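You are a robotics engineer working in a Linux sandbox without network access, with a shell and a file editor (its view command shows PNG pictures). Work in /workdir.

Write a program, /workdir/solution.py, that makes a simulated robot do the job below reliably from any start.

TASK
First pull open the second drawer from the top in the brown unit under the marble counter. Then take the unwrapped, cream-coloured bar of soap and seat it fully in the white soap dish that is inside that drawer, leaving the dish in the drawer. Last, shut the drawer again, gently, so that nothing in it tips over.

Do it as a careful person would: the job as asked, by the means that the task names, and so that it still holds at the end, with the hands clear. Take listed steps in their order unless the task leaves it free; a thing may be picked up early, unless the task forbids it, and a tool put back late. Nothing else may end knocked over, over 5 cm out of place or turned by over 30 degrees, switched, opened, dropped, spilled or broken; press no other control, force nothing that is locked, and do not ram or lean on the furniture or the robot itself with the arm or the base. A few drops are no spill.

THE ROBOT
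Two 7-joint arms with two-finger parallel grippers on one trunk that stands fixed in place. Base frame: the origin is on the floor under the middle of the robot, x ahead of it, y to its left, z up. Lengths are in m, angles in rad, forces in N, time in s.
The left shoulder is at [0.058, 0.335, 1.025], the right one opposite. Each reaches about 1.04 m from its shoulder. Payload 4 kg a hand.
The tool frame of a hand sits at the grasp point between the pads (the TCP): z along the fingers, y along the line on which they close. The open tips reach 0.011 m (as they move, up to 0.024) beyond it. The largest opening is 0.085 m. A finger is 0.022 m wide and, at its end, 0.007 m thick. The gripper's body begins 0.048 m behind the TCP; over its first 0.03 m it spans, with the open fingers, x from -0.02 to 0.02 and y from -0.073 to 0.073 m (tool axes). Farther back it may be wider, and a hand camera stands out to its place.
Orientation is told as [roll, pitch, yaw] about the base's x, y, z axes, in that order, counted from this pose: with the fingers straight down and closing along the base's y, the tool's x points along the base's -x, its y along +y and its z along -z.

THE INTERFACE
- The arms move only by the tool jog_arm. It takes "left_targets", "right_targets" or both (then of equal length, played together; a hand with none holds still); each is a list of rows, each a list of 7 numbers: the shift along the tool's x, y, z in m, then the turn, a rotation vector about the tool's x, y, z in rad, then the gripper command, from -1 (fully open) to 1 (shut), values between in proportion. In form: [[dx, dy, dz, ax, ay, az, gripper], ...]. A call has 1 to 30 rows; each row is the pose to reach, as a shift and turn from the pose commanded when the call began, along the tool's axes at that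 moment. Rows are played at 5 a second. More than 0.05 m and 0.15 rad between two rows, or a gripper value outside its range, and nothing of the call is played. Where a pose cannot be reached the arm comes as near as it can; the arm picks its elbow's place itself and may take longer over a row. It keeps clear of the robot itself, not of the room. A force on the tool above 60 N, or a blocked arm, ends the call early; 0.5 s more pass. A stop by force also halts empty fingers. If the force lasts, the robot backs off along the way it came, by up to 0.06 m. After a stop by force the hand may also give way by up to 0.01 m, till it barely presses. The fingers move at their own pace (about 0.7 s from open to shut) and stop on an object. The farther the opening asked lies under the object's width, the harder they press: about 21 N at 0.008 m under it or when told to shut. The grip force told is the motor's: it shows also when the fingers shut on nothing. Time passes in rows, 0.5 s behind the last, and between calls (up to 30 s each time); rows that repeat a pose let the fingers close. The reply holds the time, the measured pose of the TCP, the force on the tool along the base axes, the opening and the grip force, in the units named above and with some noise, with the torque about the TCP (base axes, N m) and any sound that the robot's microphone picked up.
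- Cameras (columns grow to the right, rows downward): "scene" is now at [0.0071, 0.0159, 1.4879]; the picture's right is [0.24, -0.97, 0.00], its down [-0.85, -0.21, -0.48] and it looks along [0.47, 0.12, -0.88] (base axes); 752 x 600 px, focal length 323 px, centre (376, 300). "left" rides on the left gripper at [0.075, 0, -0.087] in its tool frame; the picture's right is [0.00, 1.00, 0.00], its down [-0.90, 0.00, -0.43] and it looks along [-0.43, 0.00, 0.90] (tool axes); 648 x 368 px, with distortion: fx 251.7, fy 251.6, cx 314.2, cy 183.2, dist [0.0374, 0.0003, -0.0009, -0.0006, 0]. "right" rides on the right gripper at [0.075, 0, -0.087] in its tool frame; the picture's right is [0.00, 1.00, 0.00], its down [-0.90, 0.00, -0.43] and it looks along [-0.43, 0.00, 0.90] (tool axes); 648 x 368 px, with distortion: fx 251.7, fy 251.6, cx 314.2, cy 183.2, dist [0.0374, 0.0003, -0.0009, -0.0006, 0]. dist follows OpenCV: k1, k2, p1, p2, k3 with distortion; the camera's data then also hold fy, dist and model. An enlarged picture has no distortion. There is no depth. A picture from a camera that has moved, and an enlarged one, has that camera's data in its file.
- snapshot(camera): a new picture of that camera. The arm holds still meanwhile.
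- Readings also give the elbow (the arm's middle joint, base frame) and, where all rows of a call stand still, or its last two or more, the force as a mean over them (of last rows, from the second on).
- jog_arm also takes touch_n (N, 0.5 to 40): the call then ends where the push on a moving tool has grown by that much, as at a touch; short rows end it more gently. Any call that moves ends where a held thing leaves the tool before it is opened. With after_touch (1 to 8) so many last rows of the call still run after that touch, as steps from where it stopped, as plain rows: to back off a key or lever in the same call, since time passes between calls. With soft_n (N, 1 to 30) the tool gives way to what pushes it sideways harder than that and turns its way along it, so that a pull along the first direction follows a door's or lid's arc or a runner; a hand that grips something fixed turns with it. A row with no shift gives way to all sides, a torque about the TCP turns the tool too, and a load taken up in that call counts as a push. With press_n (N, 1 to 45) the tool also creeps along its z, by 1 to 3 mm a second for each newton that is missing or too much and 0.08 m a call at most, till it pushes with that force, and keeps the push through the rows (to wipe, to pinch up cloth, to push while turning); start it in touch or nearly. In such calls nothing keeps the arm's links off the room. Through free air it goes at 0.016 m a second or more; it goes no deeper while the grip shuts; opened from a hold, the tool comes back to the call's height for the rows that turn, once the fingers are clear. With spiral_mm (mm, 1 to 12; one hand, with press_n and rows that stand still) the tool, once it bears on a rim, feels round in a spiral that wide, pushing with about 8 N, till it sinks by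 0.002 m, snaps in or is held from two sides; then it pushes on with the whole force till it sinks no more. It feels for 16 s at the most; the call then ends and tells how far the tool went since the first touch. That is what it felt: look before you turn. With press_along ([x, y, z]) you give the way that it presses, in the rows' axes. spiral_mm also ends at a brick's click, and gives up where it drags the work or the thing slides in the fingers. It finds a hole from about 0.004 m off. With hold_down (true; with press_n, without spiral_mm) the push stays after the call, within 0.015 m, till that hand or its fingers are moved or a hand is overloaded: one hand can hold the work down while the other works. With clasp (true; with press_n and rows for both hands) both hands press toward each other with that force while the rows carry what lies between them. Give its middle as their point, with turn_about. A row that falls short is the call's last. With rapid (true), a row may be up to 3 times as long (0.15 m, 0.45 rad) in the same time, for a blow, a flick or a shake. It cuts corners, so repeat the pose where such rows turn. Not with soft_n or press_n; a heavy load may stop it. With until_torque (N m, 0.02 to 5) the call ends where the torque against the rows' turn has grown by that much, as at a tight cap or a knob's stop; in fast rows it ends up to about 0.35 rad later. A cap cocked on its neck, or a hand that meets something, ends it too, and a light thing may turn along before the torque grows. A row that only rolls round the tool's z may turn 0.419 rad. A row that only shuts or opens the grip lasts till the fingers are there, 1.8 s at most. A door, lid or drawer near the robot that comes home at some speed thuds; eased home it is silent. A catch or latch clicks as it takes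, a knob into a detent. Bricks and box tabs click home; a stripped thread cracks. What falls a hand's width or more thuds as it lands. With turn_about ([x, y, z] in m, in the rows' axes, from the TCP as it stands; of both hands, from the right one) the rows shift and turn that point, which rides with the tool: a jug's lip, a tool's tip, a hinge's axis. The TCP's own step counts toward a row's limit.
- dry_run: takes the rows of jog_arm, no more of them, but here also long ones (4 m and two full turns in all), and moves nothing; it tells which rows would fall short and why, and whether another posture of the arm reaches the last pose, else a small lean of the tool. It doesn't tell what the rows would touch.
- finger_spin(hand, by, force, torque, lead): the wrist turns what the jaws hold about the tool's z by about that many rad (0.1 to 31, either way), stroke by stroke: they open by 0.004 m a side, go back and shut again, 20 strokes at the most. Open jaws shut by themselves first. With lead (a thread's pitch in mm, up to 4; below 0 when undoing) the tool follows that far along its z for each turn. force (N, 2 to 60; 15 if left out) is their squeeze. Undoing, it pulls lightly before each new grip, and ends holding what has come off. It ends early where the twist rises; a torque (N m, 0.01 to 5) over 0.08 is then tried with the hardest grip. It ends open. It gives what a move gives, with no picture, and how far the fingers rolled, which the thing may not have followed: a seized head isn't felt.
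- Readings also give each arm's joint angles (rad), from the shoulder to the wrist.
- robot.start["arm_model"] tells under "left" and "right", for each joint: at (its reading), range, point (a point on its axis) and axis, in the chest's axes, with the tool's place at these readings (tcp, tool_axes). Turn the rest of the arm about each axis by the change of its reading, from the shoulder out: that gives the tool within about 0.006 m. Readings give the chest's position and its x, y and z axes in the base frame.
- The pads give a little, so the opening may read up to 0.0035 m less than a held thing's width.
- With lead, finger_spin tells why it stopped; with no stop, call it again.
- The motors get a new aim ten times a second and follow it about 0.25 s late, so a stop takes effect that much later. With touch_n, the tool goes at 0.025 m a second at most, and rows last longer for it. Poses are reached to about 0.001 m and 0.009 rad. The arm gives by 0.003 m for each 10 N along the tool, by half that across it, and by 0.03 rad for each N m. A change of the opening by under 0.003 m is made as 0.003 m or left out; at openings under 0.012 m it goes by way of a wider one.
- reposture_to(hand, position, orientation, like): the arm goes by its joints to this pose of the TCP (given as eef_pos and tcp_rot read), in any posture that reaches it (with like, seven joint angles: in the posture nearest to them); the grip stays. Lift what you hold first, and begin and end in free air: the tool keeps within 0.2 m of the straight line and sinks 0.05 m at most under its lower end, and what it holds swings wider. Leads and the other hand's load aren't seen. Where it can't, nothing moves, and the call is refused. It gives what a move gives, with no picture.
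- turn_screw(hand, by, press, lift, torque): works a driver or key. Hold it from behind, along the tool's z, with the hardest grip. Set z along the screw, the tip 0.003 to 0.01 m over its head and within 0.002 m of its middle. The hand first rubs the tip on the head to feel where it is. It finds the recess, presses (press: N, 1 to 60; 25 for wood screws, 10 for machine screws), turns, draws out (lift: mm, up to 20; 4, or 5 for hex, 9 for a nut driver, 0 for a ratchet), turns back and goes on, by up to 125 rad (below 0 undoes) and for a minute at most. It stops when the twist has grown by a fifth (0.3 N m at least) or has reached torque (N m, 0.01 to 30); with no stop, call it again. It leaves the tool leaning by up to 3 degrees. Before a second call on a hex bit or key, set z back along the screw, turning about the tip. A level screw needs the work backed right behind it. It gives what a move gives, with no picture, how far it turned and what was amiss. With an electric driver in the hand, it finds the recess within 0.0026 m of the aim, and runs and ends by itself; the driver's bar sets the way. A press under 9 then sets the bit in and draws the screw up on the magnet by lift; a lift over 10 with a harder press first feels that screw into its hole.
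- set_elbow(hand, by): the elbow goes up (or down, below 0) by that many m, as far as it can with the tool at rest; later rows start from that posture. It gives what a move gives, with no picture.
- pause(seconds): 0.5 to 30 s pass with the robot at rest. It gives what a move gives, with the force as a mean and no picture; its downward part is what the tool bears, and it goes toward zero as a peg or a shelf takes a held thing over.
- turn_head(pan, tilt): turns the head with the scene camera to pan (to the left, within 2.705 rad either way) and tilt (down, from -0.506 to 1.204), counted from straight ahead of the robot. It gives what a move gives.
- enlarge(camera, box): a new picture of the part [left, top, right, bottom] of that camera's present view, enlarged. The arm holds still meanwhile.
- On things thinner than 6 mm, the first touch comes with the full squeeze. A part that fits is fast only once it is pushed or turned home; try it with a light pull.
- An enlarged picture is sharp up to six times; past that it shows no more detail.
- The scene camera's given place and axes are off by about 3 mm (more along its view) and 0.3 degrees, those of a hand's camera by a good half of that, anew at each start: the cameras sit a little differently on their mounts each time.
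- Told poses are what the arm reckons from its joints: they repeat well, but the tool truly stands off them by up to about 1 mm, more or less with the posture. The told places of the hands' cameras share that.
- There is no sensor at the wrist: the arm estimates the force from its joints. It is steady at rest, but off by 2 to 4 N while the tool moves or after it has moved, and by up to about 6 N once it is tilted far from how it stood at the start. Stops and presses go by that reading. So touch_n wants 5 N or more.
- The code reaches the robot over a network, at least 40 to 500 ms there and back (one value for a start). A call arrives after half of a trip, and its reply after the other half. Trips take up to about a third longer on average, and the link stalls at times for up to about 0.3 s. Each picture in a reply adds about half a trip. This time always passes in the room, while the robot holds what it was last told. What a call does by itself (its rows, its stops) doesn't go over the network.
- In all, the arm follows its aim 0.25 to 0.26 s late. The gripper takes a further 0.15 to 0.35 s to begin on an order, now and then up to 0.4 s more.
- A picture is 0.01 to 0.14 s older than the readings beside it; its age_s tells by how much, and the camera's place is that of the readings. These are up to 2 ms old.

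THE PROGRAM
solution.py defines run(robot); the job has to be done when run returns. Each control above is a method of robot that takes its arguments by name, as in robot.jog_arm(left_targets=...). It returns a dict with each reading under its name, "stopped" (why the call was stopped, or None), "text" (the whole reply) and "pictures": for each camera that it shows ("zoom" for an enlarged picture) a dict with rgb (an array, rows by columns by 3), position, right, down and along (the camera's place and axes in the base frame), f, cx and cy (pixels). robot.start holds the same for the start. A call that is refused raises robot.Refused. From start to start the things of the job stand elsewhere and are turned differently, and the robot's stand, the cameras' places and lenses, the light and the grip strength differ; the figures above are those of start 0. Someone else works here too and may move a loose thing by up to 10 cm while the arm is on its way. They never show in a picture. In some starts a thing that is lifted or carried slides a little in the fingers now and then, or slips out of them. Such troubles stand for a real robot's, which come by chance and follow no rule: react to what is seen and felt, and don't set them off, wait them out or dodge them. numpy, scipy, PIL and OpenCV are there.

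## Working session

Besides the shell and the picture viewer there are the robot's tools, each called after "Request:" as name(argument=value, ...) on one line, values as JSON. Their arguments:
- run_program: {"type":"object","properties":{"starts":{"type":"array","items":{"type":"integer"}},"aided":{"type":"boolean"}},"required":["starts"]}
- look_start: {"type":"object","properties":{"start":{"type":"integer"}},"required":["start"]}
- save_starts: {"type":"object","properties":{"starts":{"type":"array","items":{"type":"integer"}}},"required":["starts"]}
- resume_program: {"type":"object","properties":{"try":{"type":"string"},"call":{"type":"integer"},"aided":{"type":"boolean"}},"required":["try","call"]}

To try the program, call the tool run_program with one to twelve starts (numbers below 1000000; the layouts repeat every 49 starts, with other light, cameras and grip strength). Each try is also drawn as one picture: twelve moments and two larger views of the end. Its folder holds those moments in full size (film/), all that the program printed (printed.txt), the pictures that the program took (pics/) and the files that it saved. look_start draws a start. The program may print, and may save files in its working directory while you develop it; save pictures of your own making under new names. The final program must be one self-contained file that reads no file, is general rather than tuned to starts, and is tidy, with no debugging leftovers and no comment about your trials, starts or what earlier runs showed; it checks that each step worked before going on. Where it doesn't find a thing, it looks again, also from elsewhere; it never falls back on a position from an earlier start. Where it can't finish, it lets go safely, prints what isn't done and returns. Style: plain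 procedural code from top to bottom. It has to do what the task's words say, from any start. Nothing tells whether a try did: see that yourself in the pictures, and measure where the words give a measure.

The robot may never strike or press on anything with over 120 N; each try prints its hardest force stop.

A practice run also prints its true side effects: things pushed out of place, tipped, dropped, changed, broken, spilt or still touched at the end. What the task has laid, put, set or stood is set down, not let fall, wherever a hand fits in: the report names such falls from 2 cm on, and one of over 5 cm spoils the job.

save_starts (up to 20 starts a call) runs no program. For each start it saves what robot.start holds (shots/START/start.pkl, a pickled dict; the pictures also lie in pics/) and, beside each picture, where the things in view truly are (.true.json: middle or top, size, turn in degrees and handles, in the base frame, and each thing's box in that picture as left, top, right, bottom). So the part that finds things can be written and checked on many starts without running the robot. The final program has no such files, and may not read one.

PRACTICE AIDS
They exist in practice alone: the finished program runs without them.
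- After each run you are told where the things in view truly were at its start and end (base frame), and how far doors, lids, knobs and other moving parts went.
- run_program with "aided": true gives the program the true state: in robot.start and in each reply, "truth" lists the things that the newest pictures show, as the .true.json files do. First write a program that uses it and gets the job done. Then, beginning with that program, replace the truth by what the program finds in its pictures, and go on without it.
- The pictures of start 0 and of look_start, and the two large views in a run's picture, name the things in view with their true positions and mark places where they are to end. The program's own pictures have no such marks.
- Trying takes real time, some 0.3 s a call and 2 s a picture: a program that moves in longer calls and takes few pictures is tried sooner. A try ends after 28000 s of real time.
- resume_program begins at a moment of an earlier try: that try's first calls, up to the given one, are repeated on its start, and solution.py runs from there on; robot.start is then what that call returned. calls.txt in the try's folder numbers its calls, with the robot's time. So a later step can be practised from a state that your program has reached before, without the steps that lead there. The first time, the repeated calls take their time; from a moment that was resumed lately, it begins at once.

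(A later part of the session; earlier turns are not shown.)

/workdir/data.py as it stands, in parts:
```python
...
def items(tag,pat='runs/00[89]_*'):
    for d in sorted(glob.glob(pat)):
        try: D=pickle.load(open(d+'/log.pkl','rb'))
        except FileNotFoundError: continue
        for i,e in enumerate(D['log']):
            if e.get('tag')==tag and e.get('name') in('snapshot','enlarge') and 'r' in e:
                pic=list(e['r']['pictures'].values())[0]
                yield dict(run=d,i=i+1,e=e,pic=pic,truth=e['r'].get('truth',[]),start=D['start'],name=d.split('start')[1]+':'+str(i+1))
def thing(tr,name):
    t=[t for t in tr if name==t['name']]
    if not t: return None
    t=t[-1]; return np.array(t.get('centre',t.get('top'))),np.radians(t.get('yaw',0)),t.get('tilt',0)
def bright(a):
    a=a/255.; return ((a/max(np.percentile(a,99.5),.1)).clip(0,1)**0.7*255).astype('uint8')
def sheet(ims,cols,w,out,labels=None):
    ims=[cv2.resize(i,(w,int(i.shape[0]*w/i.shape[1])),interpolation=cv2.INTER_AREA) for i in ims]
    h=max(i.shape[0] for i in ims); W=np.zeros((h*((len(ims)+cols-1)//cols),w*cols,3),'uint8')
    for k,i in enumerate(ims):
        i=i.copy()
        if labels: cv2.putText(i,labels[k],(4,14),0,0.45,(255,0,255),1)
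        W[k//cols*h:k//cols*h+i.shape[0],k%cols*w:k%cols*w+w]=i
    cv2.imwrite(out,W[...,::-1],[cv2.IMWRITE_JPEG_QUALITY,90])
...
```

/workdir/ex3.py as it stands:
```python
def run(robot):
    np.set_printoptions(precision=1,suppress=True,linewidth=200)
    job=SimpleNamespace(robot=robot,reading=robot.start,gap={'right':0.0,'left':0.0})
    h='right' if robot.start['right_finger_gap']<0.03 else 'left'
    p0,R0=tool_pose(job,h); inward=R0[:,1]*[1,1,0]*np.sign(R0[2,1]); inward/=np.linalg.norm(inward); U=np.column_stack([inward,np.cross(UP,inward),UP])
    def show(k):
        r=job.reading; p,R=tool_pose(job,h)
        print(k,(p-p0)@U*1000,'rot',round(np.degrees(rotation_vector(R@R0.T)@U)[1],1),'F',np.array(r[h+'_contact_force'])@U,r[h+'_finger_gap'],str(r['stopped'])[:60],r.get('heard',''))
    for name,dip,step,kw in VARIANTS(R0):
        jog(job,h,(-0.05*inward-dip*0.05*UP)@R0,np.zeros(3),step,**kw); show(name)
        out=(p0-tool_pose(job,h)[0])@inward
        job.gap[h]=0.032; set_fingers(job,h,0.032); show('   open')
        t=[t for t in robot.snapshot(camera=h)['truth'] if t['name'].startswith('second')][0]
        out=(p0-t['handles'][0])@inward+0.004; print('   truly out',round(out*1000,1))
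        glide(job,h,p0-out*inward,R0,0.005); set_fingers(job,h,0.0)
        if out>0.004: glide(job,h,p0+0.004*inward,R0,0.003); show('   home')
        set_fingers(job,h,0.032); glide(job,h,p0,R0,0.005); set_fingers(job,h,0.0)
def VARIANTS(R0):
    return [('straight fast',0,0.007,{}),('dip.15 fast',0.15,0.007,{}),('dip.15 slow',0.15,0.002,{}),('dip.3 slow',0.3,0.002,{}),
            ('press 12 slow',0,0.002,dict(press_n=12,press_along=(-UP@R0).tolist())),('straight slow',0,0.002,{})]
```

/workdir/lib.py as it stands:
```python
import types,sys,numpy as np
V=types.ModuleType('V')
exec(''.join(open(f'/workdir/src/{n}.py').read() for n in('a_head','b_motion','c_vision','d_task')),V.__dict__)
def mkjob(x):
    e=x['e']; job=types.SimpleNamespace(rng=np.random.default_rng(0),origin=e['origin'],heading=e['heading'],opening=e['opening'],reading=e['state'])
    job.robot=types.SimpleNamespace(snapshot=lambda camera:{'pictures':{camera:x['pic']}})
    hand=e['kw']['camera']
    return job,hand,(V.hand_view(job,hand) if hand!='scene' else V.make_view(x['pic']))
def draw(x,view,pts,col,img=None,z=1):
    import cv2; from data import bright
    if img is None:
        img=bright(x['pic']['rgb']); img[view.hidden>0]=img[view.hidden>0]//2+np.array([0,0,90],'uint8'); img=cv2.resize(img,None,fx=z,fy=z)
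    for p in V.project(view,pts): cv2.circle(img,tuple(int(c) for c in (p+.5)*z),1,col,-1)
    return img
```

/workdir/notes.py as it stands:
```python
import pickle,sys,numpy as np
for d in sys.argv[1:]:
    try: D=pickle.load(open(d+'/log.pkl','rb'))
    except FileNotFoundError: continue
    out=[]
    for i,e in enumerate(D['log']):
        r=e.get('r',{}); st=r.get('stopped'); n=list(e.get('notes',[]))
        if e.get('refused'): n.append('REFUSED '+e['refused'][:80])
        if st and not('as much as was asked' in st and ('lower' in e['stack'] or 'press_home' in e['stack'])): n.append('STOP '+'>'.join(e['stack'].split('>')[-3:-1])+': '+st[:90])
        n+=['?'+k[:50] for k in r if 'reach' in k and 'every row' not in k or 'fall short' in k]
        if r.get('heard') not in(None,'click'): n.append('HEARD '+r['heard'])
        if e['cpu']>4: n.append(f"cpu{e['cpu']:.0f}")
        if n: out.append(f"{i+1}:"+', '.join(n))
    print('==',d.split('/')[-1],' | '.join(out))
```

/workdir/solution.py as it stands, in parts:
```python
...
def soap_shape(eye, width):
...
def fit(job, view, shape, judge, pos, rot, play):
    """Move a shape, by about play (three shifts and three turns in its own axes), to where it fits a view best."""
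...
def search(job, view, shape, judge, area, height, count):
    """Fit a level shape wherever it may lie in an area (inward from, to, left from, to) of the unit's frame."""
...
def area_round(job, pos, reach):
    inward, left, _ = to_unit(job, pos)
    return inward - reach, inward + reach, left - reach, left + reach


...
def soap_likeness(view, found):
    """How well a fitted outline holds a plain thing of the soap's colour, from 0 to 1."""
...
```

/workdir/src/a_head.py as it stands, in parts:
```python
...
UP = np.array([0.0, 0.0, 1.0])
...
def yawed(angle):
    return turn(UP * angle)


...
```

Request:
run_program(starts=[0,4,26], aided=true)

```text
start 0: the program ran to its end; ended at 120 s after 56 calls; force stops 0; side effects: none; picture: runs/014_start0/film.png
truly, at the start (base frame, m): second vanity drawer middle [0.87, 0.258, 0.538], slid to 0.0 (shut 0.0, open 0.575); bar of soap middle [0.643, 0.184, 0.763], turned -96.0 degrees; top vanity drawer middle [0.87, 0.258, 0.653], slid to 0.0 (shut 0.0, open 0.575)
truly, at the end (base frame, m): second vanity drawer middle [0.87, 0.258, 0.538], slid to 0.0 (shut 0.0, open 0.575); bar of soap middle [0.77, 0.233, 0.555], turned -112.0 degrees; lid middle [0.655, 0.283, 0.578], turned -45.0 degrees; soap dish middle [0.769, 0.233, 0.542], turned -112.0 degrees; body butter jar middle [0.655, 0.283, 0.555], turned -45.0 degrees; top vanity drawer middle [0.87, 0.258, 0.653], slid to 0.0 (shut 0.0, open 0.575); medicine box middle [0.966, 0.099, 0.561], turned -40.0 degrees; lid middle [0.853, 0.326, 0.578], turned -45.0 degrees; medicine box middle [0.998, 0.131, 0.561], turned -48.0 degrees; third vanity drawer middle [0.87, 0.258, 0.423], slid to 0.0 (shut 0.0, open 0.575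); clay mask jar middle [0.853, 0.326, 0.555], turned -45.0 degrees
truly, parts that move: second vanity drawer slides from 0 (shut) to 575 (open) mm: 0 at the start, 0 to 340.6 on the way, 0 at the end; top vanity drawer slides from 0 (shut) to 575 (open) mm: 0 at the start, 0 to 0 on the way, 0 at the end; third vanity drawer slides from 0 (shut) to 575 (open) mm: 0 at the start, 0 to 0 on the way, 0 at the end; bottom vanity drawer slides from 0 (shut) to 575 (open) mm: 0 at the start, 0 to 0 on the way, 0 at the end

start 4: the program ran to its end; ended at 139 s after 79 calls; force stops 0; side effects: none; picture: runs/014_start4/film.png
truly, at the start (base frame, m): second vanity drawer middle [0.948, -0.183, 0.538], slid to 0.0 (shut 0.0, open 0.575); bar of soap middle [0.71, 0.073, 0.763], turned 36.0 degrees
truly, at the end (base frame, m): second vanity drawer middle [0.947, -0.183, 0.538], slid to 0.0006 (shut 0.0, open 0.575); bar of soap middle [0.71, 0.073, 0.763], turned 36.0 degrees; top vanity drawer middle [0.948, -0.183, 0.653], slid to 0.0 (shut 0.0, open 0.575); third vanity drawer middle [0.948, -0.183, 0.423], slid to 0.0 (shut 0.0, open 0.575)
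truly, parts that move: second vanity drawer slides from 0 (shut) to 575 (open) mm: 0 at the start, 0 to 0.7 on the way, 0.6 at the end; top vanity drawer slides from 0 (shut) to 575 (open) mm: 0 at the start, 0 to 0 on the way, 0 at the end; third vanity drawer slides from 0 (shut) to 575 (open) mm: 0 at the start, 0 to 0 on the way, 0 at the end; bottom vanity drawer slides from 0 (shut) to 575 (open) mm: 0 at the start, 0 to 0 on the way, 0 at the end
Stopped: the drawer could not be pulled open. Not done: open the drawer, seat the soap in the dish, shut the drawer.

start 26: the program ran to its end; ended at 150 s after 117 calls; force stops 0; side effects: none; picture: runs/014_start26/film.png
truly, at the start (base frame, m): second vanity drawer middle [0.87, 0.258, 0.538], slid to 0.0 (shut 0.0, open 0.575); bar of soap middle [0.856, 0.15, 0.763], turned 46.0 degrees
truly, at the end (base frame, m): second vanity drawer middle [0.628, 0.016, 0.538], slid to 0.343 (shut 0.0, open 0.575); bar of soap middle [0.785, 0.158, 0.763], turned 45.0 degrees; soap dish top [0.524, -0.029, 0.54], turned -44.0 degrees; top vanity drawer middle [0.87, 0.258, 0.653], slid to 0.0 (shut 0.0, open 0.575); soap dish middle [0.524, -0.029, 0.542], turned -44.0 degrees; lid middle [0.412, 0.04, 0.578], turned -45.0 degrees; body butter jar middle [0.412, 0.04, 0.555], turned -45.0 degrees; blue cloth middle [1.056, 0.231, 0.749], its own corners [[1.054, 0.024, 0.749], [1.255, 0.221, 0.749], [1.06, 0.427, 0.749], [0.859, 0.23, 0.749]], 100% lying open; lid middle [0.61, 0.083, 0.578], turned -45.0 degrees; pack of surface wipes middle [0.681, 0.253, 0.557], turned -41.0 degrees; clay mask jar middle [0.61, 0.083, 0.555], turned -45.0 degrees; lint roller middle [0.78,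 -0.016, 0.556], turned -43.0 degrees; medicine box middle [0.723, -0.143, 0.561], turned -40.0 degrees; medicine box middle [0.755, -0.111, 0.561], turned -48.0 degrees
truly, parts that move: second vanity drawer slides from 0 (shut) to 575 (open) mm: 0 at the start, 0 to 343 on the way, 343 at the end; top vanity drawer slides from 0 (shut) to 575 (open) mm: 0 at the start, 0 to 0 on the way, 0 at the end; third vanity drawer slides from 0 (shut) to 575 (open) mm: 0 at the start, 0 to 0 on the way, 0 at the end; bottom vanity drawer slides from 0 (shut) to 575 (open) mm: 0 at the start, 0 to 0 on the way, 0 at the end; soap pump bottle pump slides from 0 (shut) to 13 (open) mm: -0 at the start, -0 to -0 on the way, -0 at the end
Stopped: the soap could not be seated in the dish. Not done: seat the soap in the dish, shut the drawer.
```

```bash
cd /workdir && python3 notes.py runs/014_* | cut -c1-2600; python3 showlog.py 1-16 runs/014_start4 | cut -c1-250
```

```text
== 014_start0 4:r grip[35, -25]>0.35 | 5:handle True o0.000 e[4, 0] 0.1d | 18:dish s0.82 v1.00 e[4, -1] -0d | 19:soap s0.85 v1.00 e[3, -2] 0d L0.69 | 21:l tilt0 | 22:soap s0.78 v1.00 e[-2, -1] -0d L0.59 | 26:load [0, -2, 14] true [-1, 0, 14] tilt2 | 30:load [-1, -2, 14] true [-1, 0, 14] tilt3, dish none (in view) | 33:load [-1, -1, 14] true [-2, 0, 14] tilt2, hover s0.72 v0.46 e[1, -2] -1d | 35:lower -0.6 | 39:dish s0.63 v1.00 e[-1, -1] -0d, soap s0.85 v1.00 e[0, 1] -1d L0.78, seated True | 42:r grip[35, -25]>0.00 | 43:handle True o0.340 e[5, -1] 0.1d
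== 014_start26 4:r grip[35, -25]>0.35 | 5:handle True o0.000 e[-1, 4] 0.0d | 18:dish s0.71 v1.00 e[1, -1] -0d | 19:soap s0.88 v1.00 e[4, -2] -4d L0.75 | 21:l tilt-35 relay | 22:soap s0.81 v1.00 e[-1, -3] -1d L0.65 | 26:load [1, 0, 14] true [-1, 1, 15] tilt1 | 27:?left hand out of reach, approached as far as the a | 29:STOP convey>glide: stopped in row 5 (left hand): the held thing left the tool; the commanded pose is now the  | 33:dish s0.72 v1.00 e[1, 0] -0d | 34:soap s0.88 v1.00 e[4, -3] -3d L0.83 | 36:l tilt-10 | 37:soap none (in view) | 38:dish s0.70 v1.00 e[1, 0] 0d | 39:soap none (in view) | 40:soap none (in view) | 41:soap none (in view) | 42:soap none (in view) | 44:soap s0.89 v1.00 e[3, -3] -3d L0.81 | 46:l tilt-10 | 47:soap none (in view) | 48:dish s0.70 v1.00 e[1, 0] 0d | 49:soap none (in view) | 50:soap none (in view) | 51:soap none (in view) | 52:soap none (in view) | 54:soap s0.88 v1.00 e[3, -2] -6d L0.81 | 56:l tilt-10 | 57:soap none (in view) | 58:dish s0.70 v1.00 e[1, 0] -0d | 59:soap none (in view) | 60:soap none (in view) | 61:soap none (in view) | 62:soap none (in view) | 64:soap s0.88 v1.00 e[3, -3] -3d L0.81 | 66:l tilt-10 | 67:soap none (in view) | 68:dish s0.69 v1.00 e[1, -1] -0d | 69:soap none (in view) | 70:soap none (in view) | 71:soap none (in view) | 72:soap none (in view) | 74:soap s0.89 v1.00 e[3, -3] -3d L0.82 | 76:l tilt-10 | 77:soap none (in view) | 78:dish s0.70 v1.00 e[1, 0] 0d | 79:soap none (in view) | 80:soap none (in view) | 81:soap none (in view) | 82:soap none (in view) | 84:soap s0.88 v1.00 e[3, -3] -3d L0.82 | 86:l tilt-10 | 87:soap none (in view) | 88:dish s0.68 v1.00 e[1, -1] 0d | 89:soap none (in view) | 90:soap none (in view) | 91:soap none (in view) | 92:soap none (in view) | 94:soap s0.88 v1.00 e[3, -2] -6d L0.82 | 96:l tilt-10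 | 97:soap s0.43 v1.00 e[-37, 2] -1d L0.31 | 98:dish s0.71 v1.00 e[1, 0] -0d | 99:soap none (in view) | 100:soap none (in view) | 101:soap none (in view) | 102:soap none (in view) | 104:soap s0.88 v1.00 e[3, -2] -4d L0.81 | 106:l tilt-10 | 107:soap none (in view) | 108:dish s0.69 v1.00 e[1, 0] 0d | 109:soap none (in view) | 110:soap none (in view) | 111:soap none (in view) | 112:soap none (in view) | 114:soap s0.88 v1.00 e[3, -3] -3d L0.81 | 116:l tilt-10 | 117:soap s0.43 v1.00 e[-39, 0] -5d L0.31
== 014_start4 4:l grip[35, 25]>0.10 | 5:handle True o0.000 e[1, 0] -0.1d | 10:STOP stroke>slide_held_drawer: stopped in row 18 (left hand): the arm was blocked (hand on something outside); the comman | 15:l grip[35, 25]>0.10 | 16:handle True o0.000 e[0, 0] -0.1d | 21:STOP stroke>slide_held_drawer: stopped in row 18 (left hand): the arm was blocked (hand on something outside); the comman | 26:l grip[35, 25]>0.10 | 27:handle True o0.001 e[0, 0] -0.1d | 32:STOP stroke>slide_held_drawer: stopped in row 18 (left hand): the arm was blocked (hand on something outside); the comman | 37:l grip[35, 25]>0.10 | 38:handle True o0.001 e[1, 0] -0.1d | 43:STOP stroke>slide_held_drawer: stopped in row 18 (left hand): the arm was blocked (hand on something outside); the comman | 48:l grip[35, 25]>0.10 | 49:handle True o0.001 e[1, 0] -0.1d | 54:STOP stroke>slide_held_drawer: stopped in row 18 (left hand): the arm was blocked (hand on something outside); the comman | 59:l grip[35, 25]>0.10 | 60:handle True o0.001 e[1, 0] -0.1d | 65:STOP stroke>slide_held_drawer: stopped in row 18 (left hand): the arm was blocked (hand on something outside); the comman | 70:l grip[35, 25]>0.10 | 71:handle True o0.001 e[1, 0] -0.1d | 76:STOP stroke>slide_held_drawer: stopped in row 18 (left hand): the arm was blocked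 (hand on something outside); the comman
== runs/014_start4 cpu max 2.2
1 jog_a stroke>begin>set_fingers t4 l [0.535, 0.095, 0.981] F[-0.1, 0.2, -0.1] g0.0321 o0.000   
2 repos stroke>begin>travel t8 l [0.566, -0.197, 0.768] F[-2.1, 1.8, 2.5] g0.0321 o0.000 q[ 0.49  1.04 -0.37  1.4  -0.03  0.19  1.97]   
3 repos stroke>begin>travel t12 l [0.562, -0.184, 0.613] F[-1.7, -0.7, 2.7] g0.0321 o0.000 q[ 0.81  1.45 -0.21  1.53 -0.47 -0.96  1.59]   
4 dry_r stroke>begin>can_follow   
5 snaps stroke>see_handle>hand_view   
6 jog_a stroke>glide>jog t13 l [0.565, -0.183, 0.613] F[-2.5, -0.8, 2.0] g0.0321 o0.000   
7 jog_a stroke>glide>jog t15 l [0.624, -0.183, 0.572] F[-2.0, -0.7, 2.2] g0.0321 o0.000   
8 jog_a stroke>glide>jog t17 l [0.648, -0.183, 0.556] F[-4.3, -0.8, 2.5] g0.0321 o0.000   
9 jog_a open_drawer>stroke>set_fingers t19 l [0.647, -0.183, 0.555] F[-5.1, -1.8, 2.9] g0.0117 o0.000   
10 jog_a stroke>slide_held_drawer>jog t24 l [0.647, -0.183, 0.555] F[3.4, -3.3, 2.2] g0.0117 o0.000  stopped in row 18 (left hand): the arm was blocked (hand on something outside); the commanded pose is now the  {'stops so far': '1'}
11 jog_a open_drawer>stroke>set_fingers t26 l [0.647, -0.183, 0.555] F[-3.2, 0.1, 1.5] g0.0321 o0.000   {'stops so far': '1'}
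12 jog_a stroke>glide>jog t28 l [0.618, -0.183, 0.572] F[0.1, 0.0, 1.8] g0.0324 o0.000   {'stops so far': '1'}
13 jog_a stroke>glide>jog t29 l [0.561, -0.184, 0.612] F[-3.5, 1.4, 1.1] g0.0321 o0.000   {'stops so far': '1'}
14 repos stroke>begin>travel t31 l [0.566, -0.182, 0.613] F[-2.7, 0.6, 2.0] g0.0321 o0.000 q[ 0.84  1.44 -0.16  1.53 -0.47 -0.93  1.54]   {'stops so far': '1'}
15 dry_r stroke>begin>can_follow   
16 snaps stroke>see_handle>hand_view   
```

```bash
cd /workdir && python3 - <<'EOF'
s=open('/workdir/ex3.py').read()
s=s[:s.index('def VARIANTS')]+'''def VARIANTS(R0):
    down=dict(press_n=13,press_along=(-UP@R0).tolist())
    return [('press 0.003',0,0.003,down),('press 0.005',0,0.005,down),('press 0.008',0,0.008,down),('plain dip .1 0.005',0.1,0.005,{})]
'''
s=s.replace("(-0.05*inward-dip*0.05*UP)","(-0.07*inward-dip*0.07*UP)")
open('/workdir/ex3.py','w').write(s)
EOF
(cat src/a_head.py src/b_motion.py; cat ex3.py) > solution.py
python3 - <<'EOF'
from lib import *; from data import *
ims=[]
for x in items('pick_up','runs/014_start26'):
    if x['i']!=37: continue
    job,hand,view=mkjob(x); d=thing(x['truth'],'bar of soap')
    fs=V.search(job,view,V.soap_shape,V.judge_soap,V.area_round(job,d[0],0.06),d[0][2],12)
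    for f in fs[:5]: print(((f.pos-d[0])*1000).round(),round(f.score,2),round(V.soap_likeness(view,f),2))
    f=V.fit(job,view,V.soap_shape,V.judge_soap,d[0],V.yawed(d[1]),[.004,.004,0,0,0,.05]); print('true',f.score,f.seen,V.soap_likeness(view,f))
    a,b=V.soap_shape((view.eye-f.pos)@f.rot,0.0); ims.append(draw(x,view,f.pos+a[::2]@f.rot.T,(255,0,0),z=1.4))
for x in items('find_soap','runs/014_start26'):
    if x['i']==41: ims.append(bright(x['pic']['rgb']))
sheet(ims,2,800,'pics/t_a.jpg')
EOF
python3 showlog.py 21-32 runs/014_start26 | cut -c1-330
```

```text
[2. 0. 0.] 0.83 0.21
[-6. -7.  0.] 0.58 0.12
[-15.   3.   0.] 0.46 0.07
[-0. 19.  0.] 0.5 0.16
[-57. -19.   0.] 0.47 0.01
true 0.823932945728302 1.0 0.20419692961724117
== runs/014_start26 cpu max 1.1
21 dry_r seat_soap>begin>can_follow   
22 snaps carry>pick_up>hand_view   
23 jog_a pick_up>glide>jog t46 l [0.834, 0.124, 0.811] F[-1.5, -0.9, -0.2] g0.0853 o0.343   
24 jog_a pick_up>glide>jog t48 l [0.851, 0.141, 0.775] F[-0.1, -1.3, -1.2] g0.0853 o0.343   
25 jog_a carry>pick_up>set_fingers t50 l [0.852, 0.142, 0.775] F[-0.6, -0.3, -0.9] g0.0544 o0.343   
26 snaps carry>pick_up>hand_view   
27 jog_a convey>glide>jog t52 l [0.85, 0.142, 0.797] F[-1.6, -0.7, 0.0] g0.0544 o0.343   {'left hand out of reach, approa': 'row 3 (row 3: joint 4 at its end (1 is at the shoulder); short by 0.011 m and 0.017 rad)'}
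28 jog_a carry>glide>jog t54 l [0.85, 0.143, 0.808] F[-1.8, 0.9, -1.6] g0.0544 o0.343   
29 jog_a convey>glide>jog t56 l [0.738, 0.154, 0.808] F[-1.0, 0.1, -0.1] g0.0 o0.343  stopped in row 5 (left hand): the held thing left the tool; the commanded pose is now the measured one 
30 jog_a carry>let_go>set_fingers t59 l [0.738, 0.154, 0.809] F[-1.2, 0.5, 0.0] g0.0641 o0.343   
31 jog_a let_go>glide>jog t60 l [0.738, 0.154, 0.848] F[-2.4, 0.7, 0.0] g0.0641 o0.343   
32 jog_a let_go>glide>jog t61 l [0.738, 0.155, 0.927] F[-1.4, -0.4, -0.8] g0.0853 o0.343   
```

Request:
resume_program(try="014_start4", call=9, aided=true)

```text
start 4: the program ran to its end; ended at 98 s after 36 calls; force stops 0; side effects: drawers drawer3 is still touched; picture: runs/015_start4/film.png
truly, at the start (base frame, m): second vanity drawer middle [0.948, -0.183, 0.538], slid to 0.0 (shut 0.0, open 0.575); bar of soap middle [0.71, 0.073, 0.763], turned 36.0 degrees
truly, at the end (base frame, m): second vanity drawer middle [0.947, -0.183, 0.538], slid to 0.0004 (shut 0.0, open 0.575); bar of soap middle [0.71, 0.073, 0.763], turned 36.0 degrees; top vanity drawer middle [0.948, -0.183, 0.653], slid to 0.0 (shut 0.0, open 0.575); third vanity drawer middle [0.948, -0.183, 0.423], slid to 0.0 (shut 0.0, open 0.575); bottom vanity drawer middle [0.935, -0.183, 0.228], slid to 0.0 (shut 0.0, open 0.575)
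truly, parts that move: second vanity drawer slides from 0 (shut) to 575 (open) mm: 0 at the start, 0 to 69.4 on the way, 0.4 at the end; top vanity drawer slides from 0 (shut) to 575 (open) mm: 0 at the start, 0 to 0 on the way, 0 at the end; third vanity drawer slides from 0 (shut) to 575 (open) mm: 0 at the start, 0 to 0 on the way, 0 at the end; bottom vanity drawer slides from 0 (shut) to 575 (open) mm: 0 at the start, 0 to 0 on the way, 0 at the end
press 0.003 [-56.7   0.   -0.3] rot -1.7 F [ 7.6  3.6 13.7] 0.0117 None 
   open [-56.7   0.1  -0.4] rot -1.7 F [-0.1  0.1  1.1] 0.0321 None 
   truly out 55.2
   home [-0.6 -0.5 -0.1] rot 0.1 F [-4.3  7.  20. ] 0.0117 None click
press 0.005 [-66.5  -0.2  -2.3] rot 0.1 F [ 6.6  1.1 12.2] 0.0117 None 
   open [-66.5  -0.2  -2.2] rot 0.1 F [-0.6 -1.2  1.1] 0.0321 None 
   truly out 68.2
   home [-0.7  0.2 -0.1] rot 0.1 F [-7.3  7.7 19.5] 0.0117 None click
press 0.008 [-65.8  -0.9  -2.4] rot -0.4 F [ 4.2 -0.7 12.4] 0.0111 None 
   open [-65.7  -0.9  -2.4] rot -0.4 F [-2.  -1.5  2.6] 0.0321 None 
   truly out 68.2
   home [-0.8  0.6  0.6] rot 0.3 F [-8.7 10.1 20.6] 0.0117 None click
plain dip .1 0.005 [-60.5  -1.1  -3. ] rot -0.4 F [ 6.5  3.9 17.8] 0.0111 None 
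   open [-60.4  -1.2  -2.9] rot -0.4 F [-0.5  0.4  1.9] 0.0321 None 
   truly out 63.2
   home [ 0.3  0.5 -0.5] rot 0.1 F [-3.4  7.2 20.9] 0.0117 None click
```

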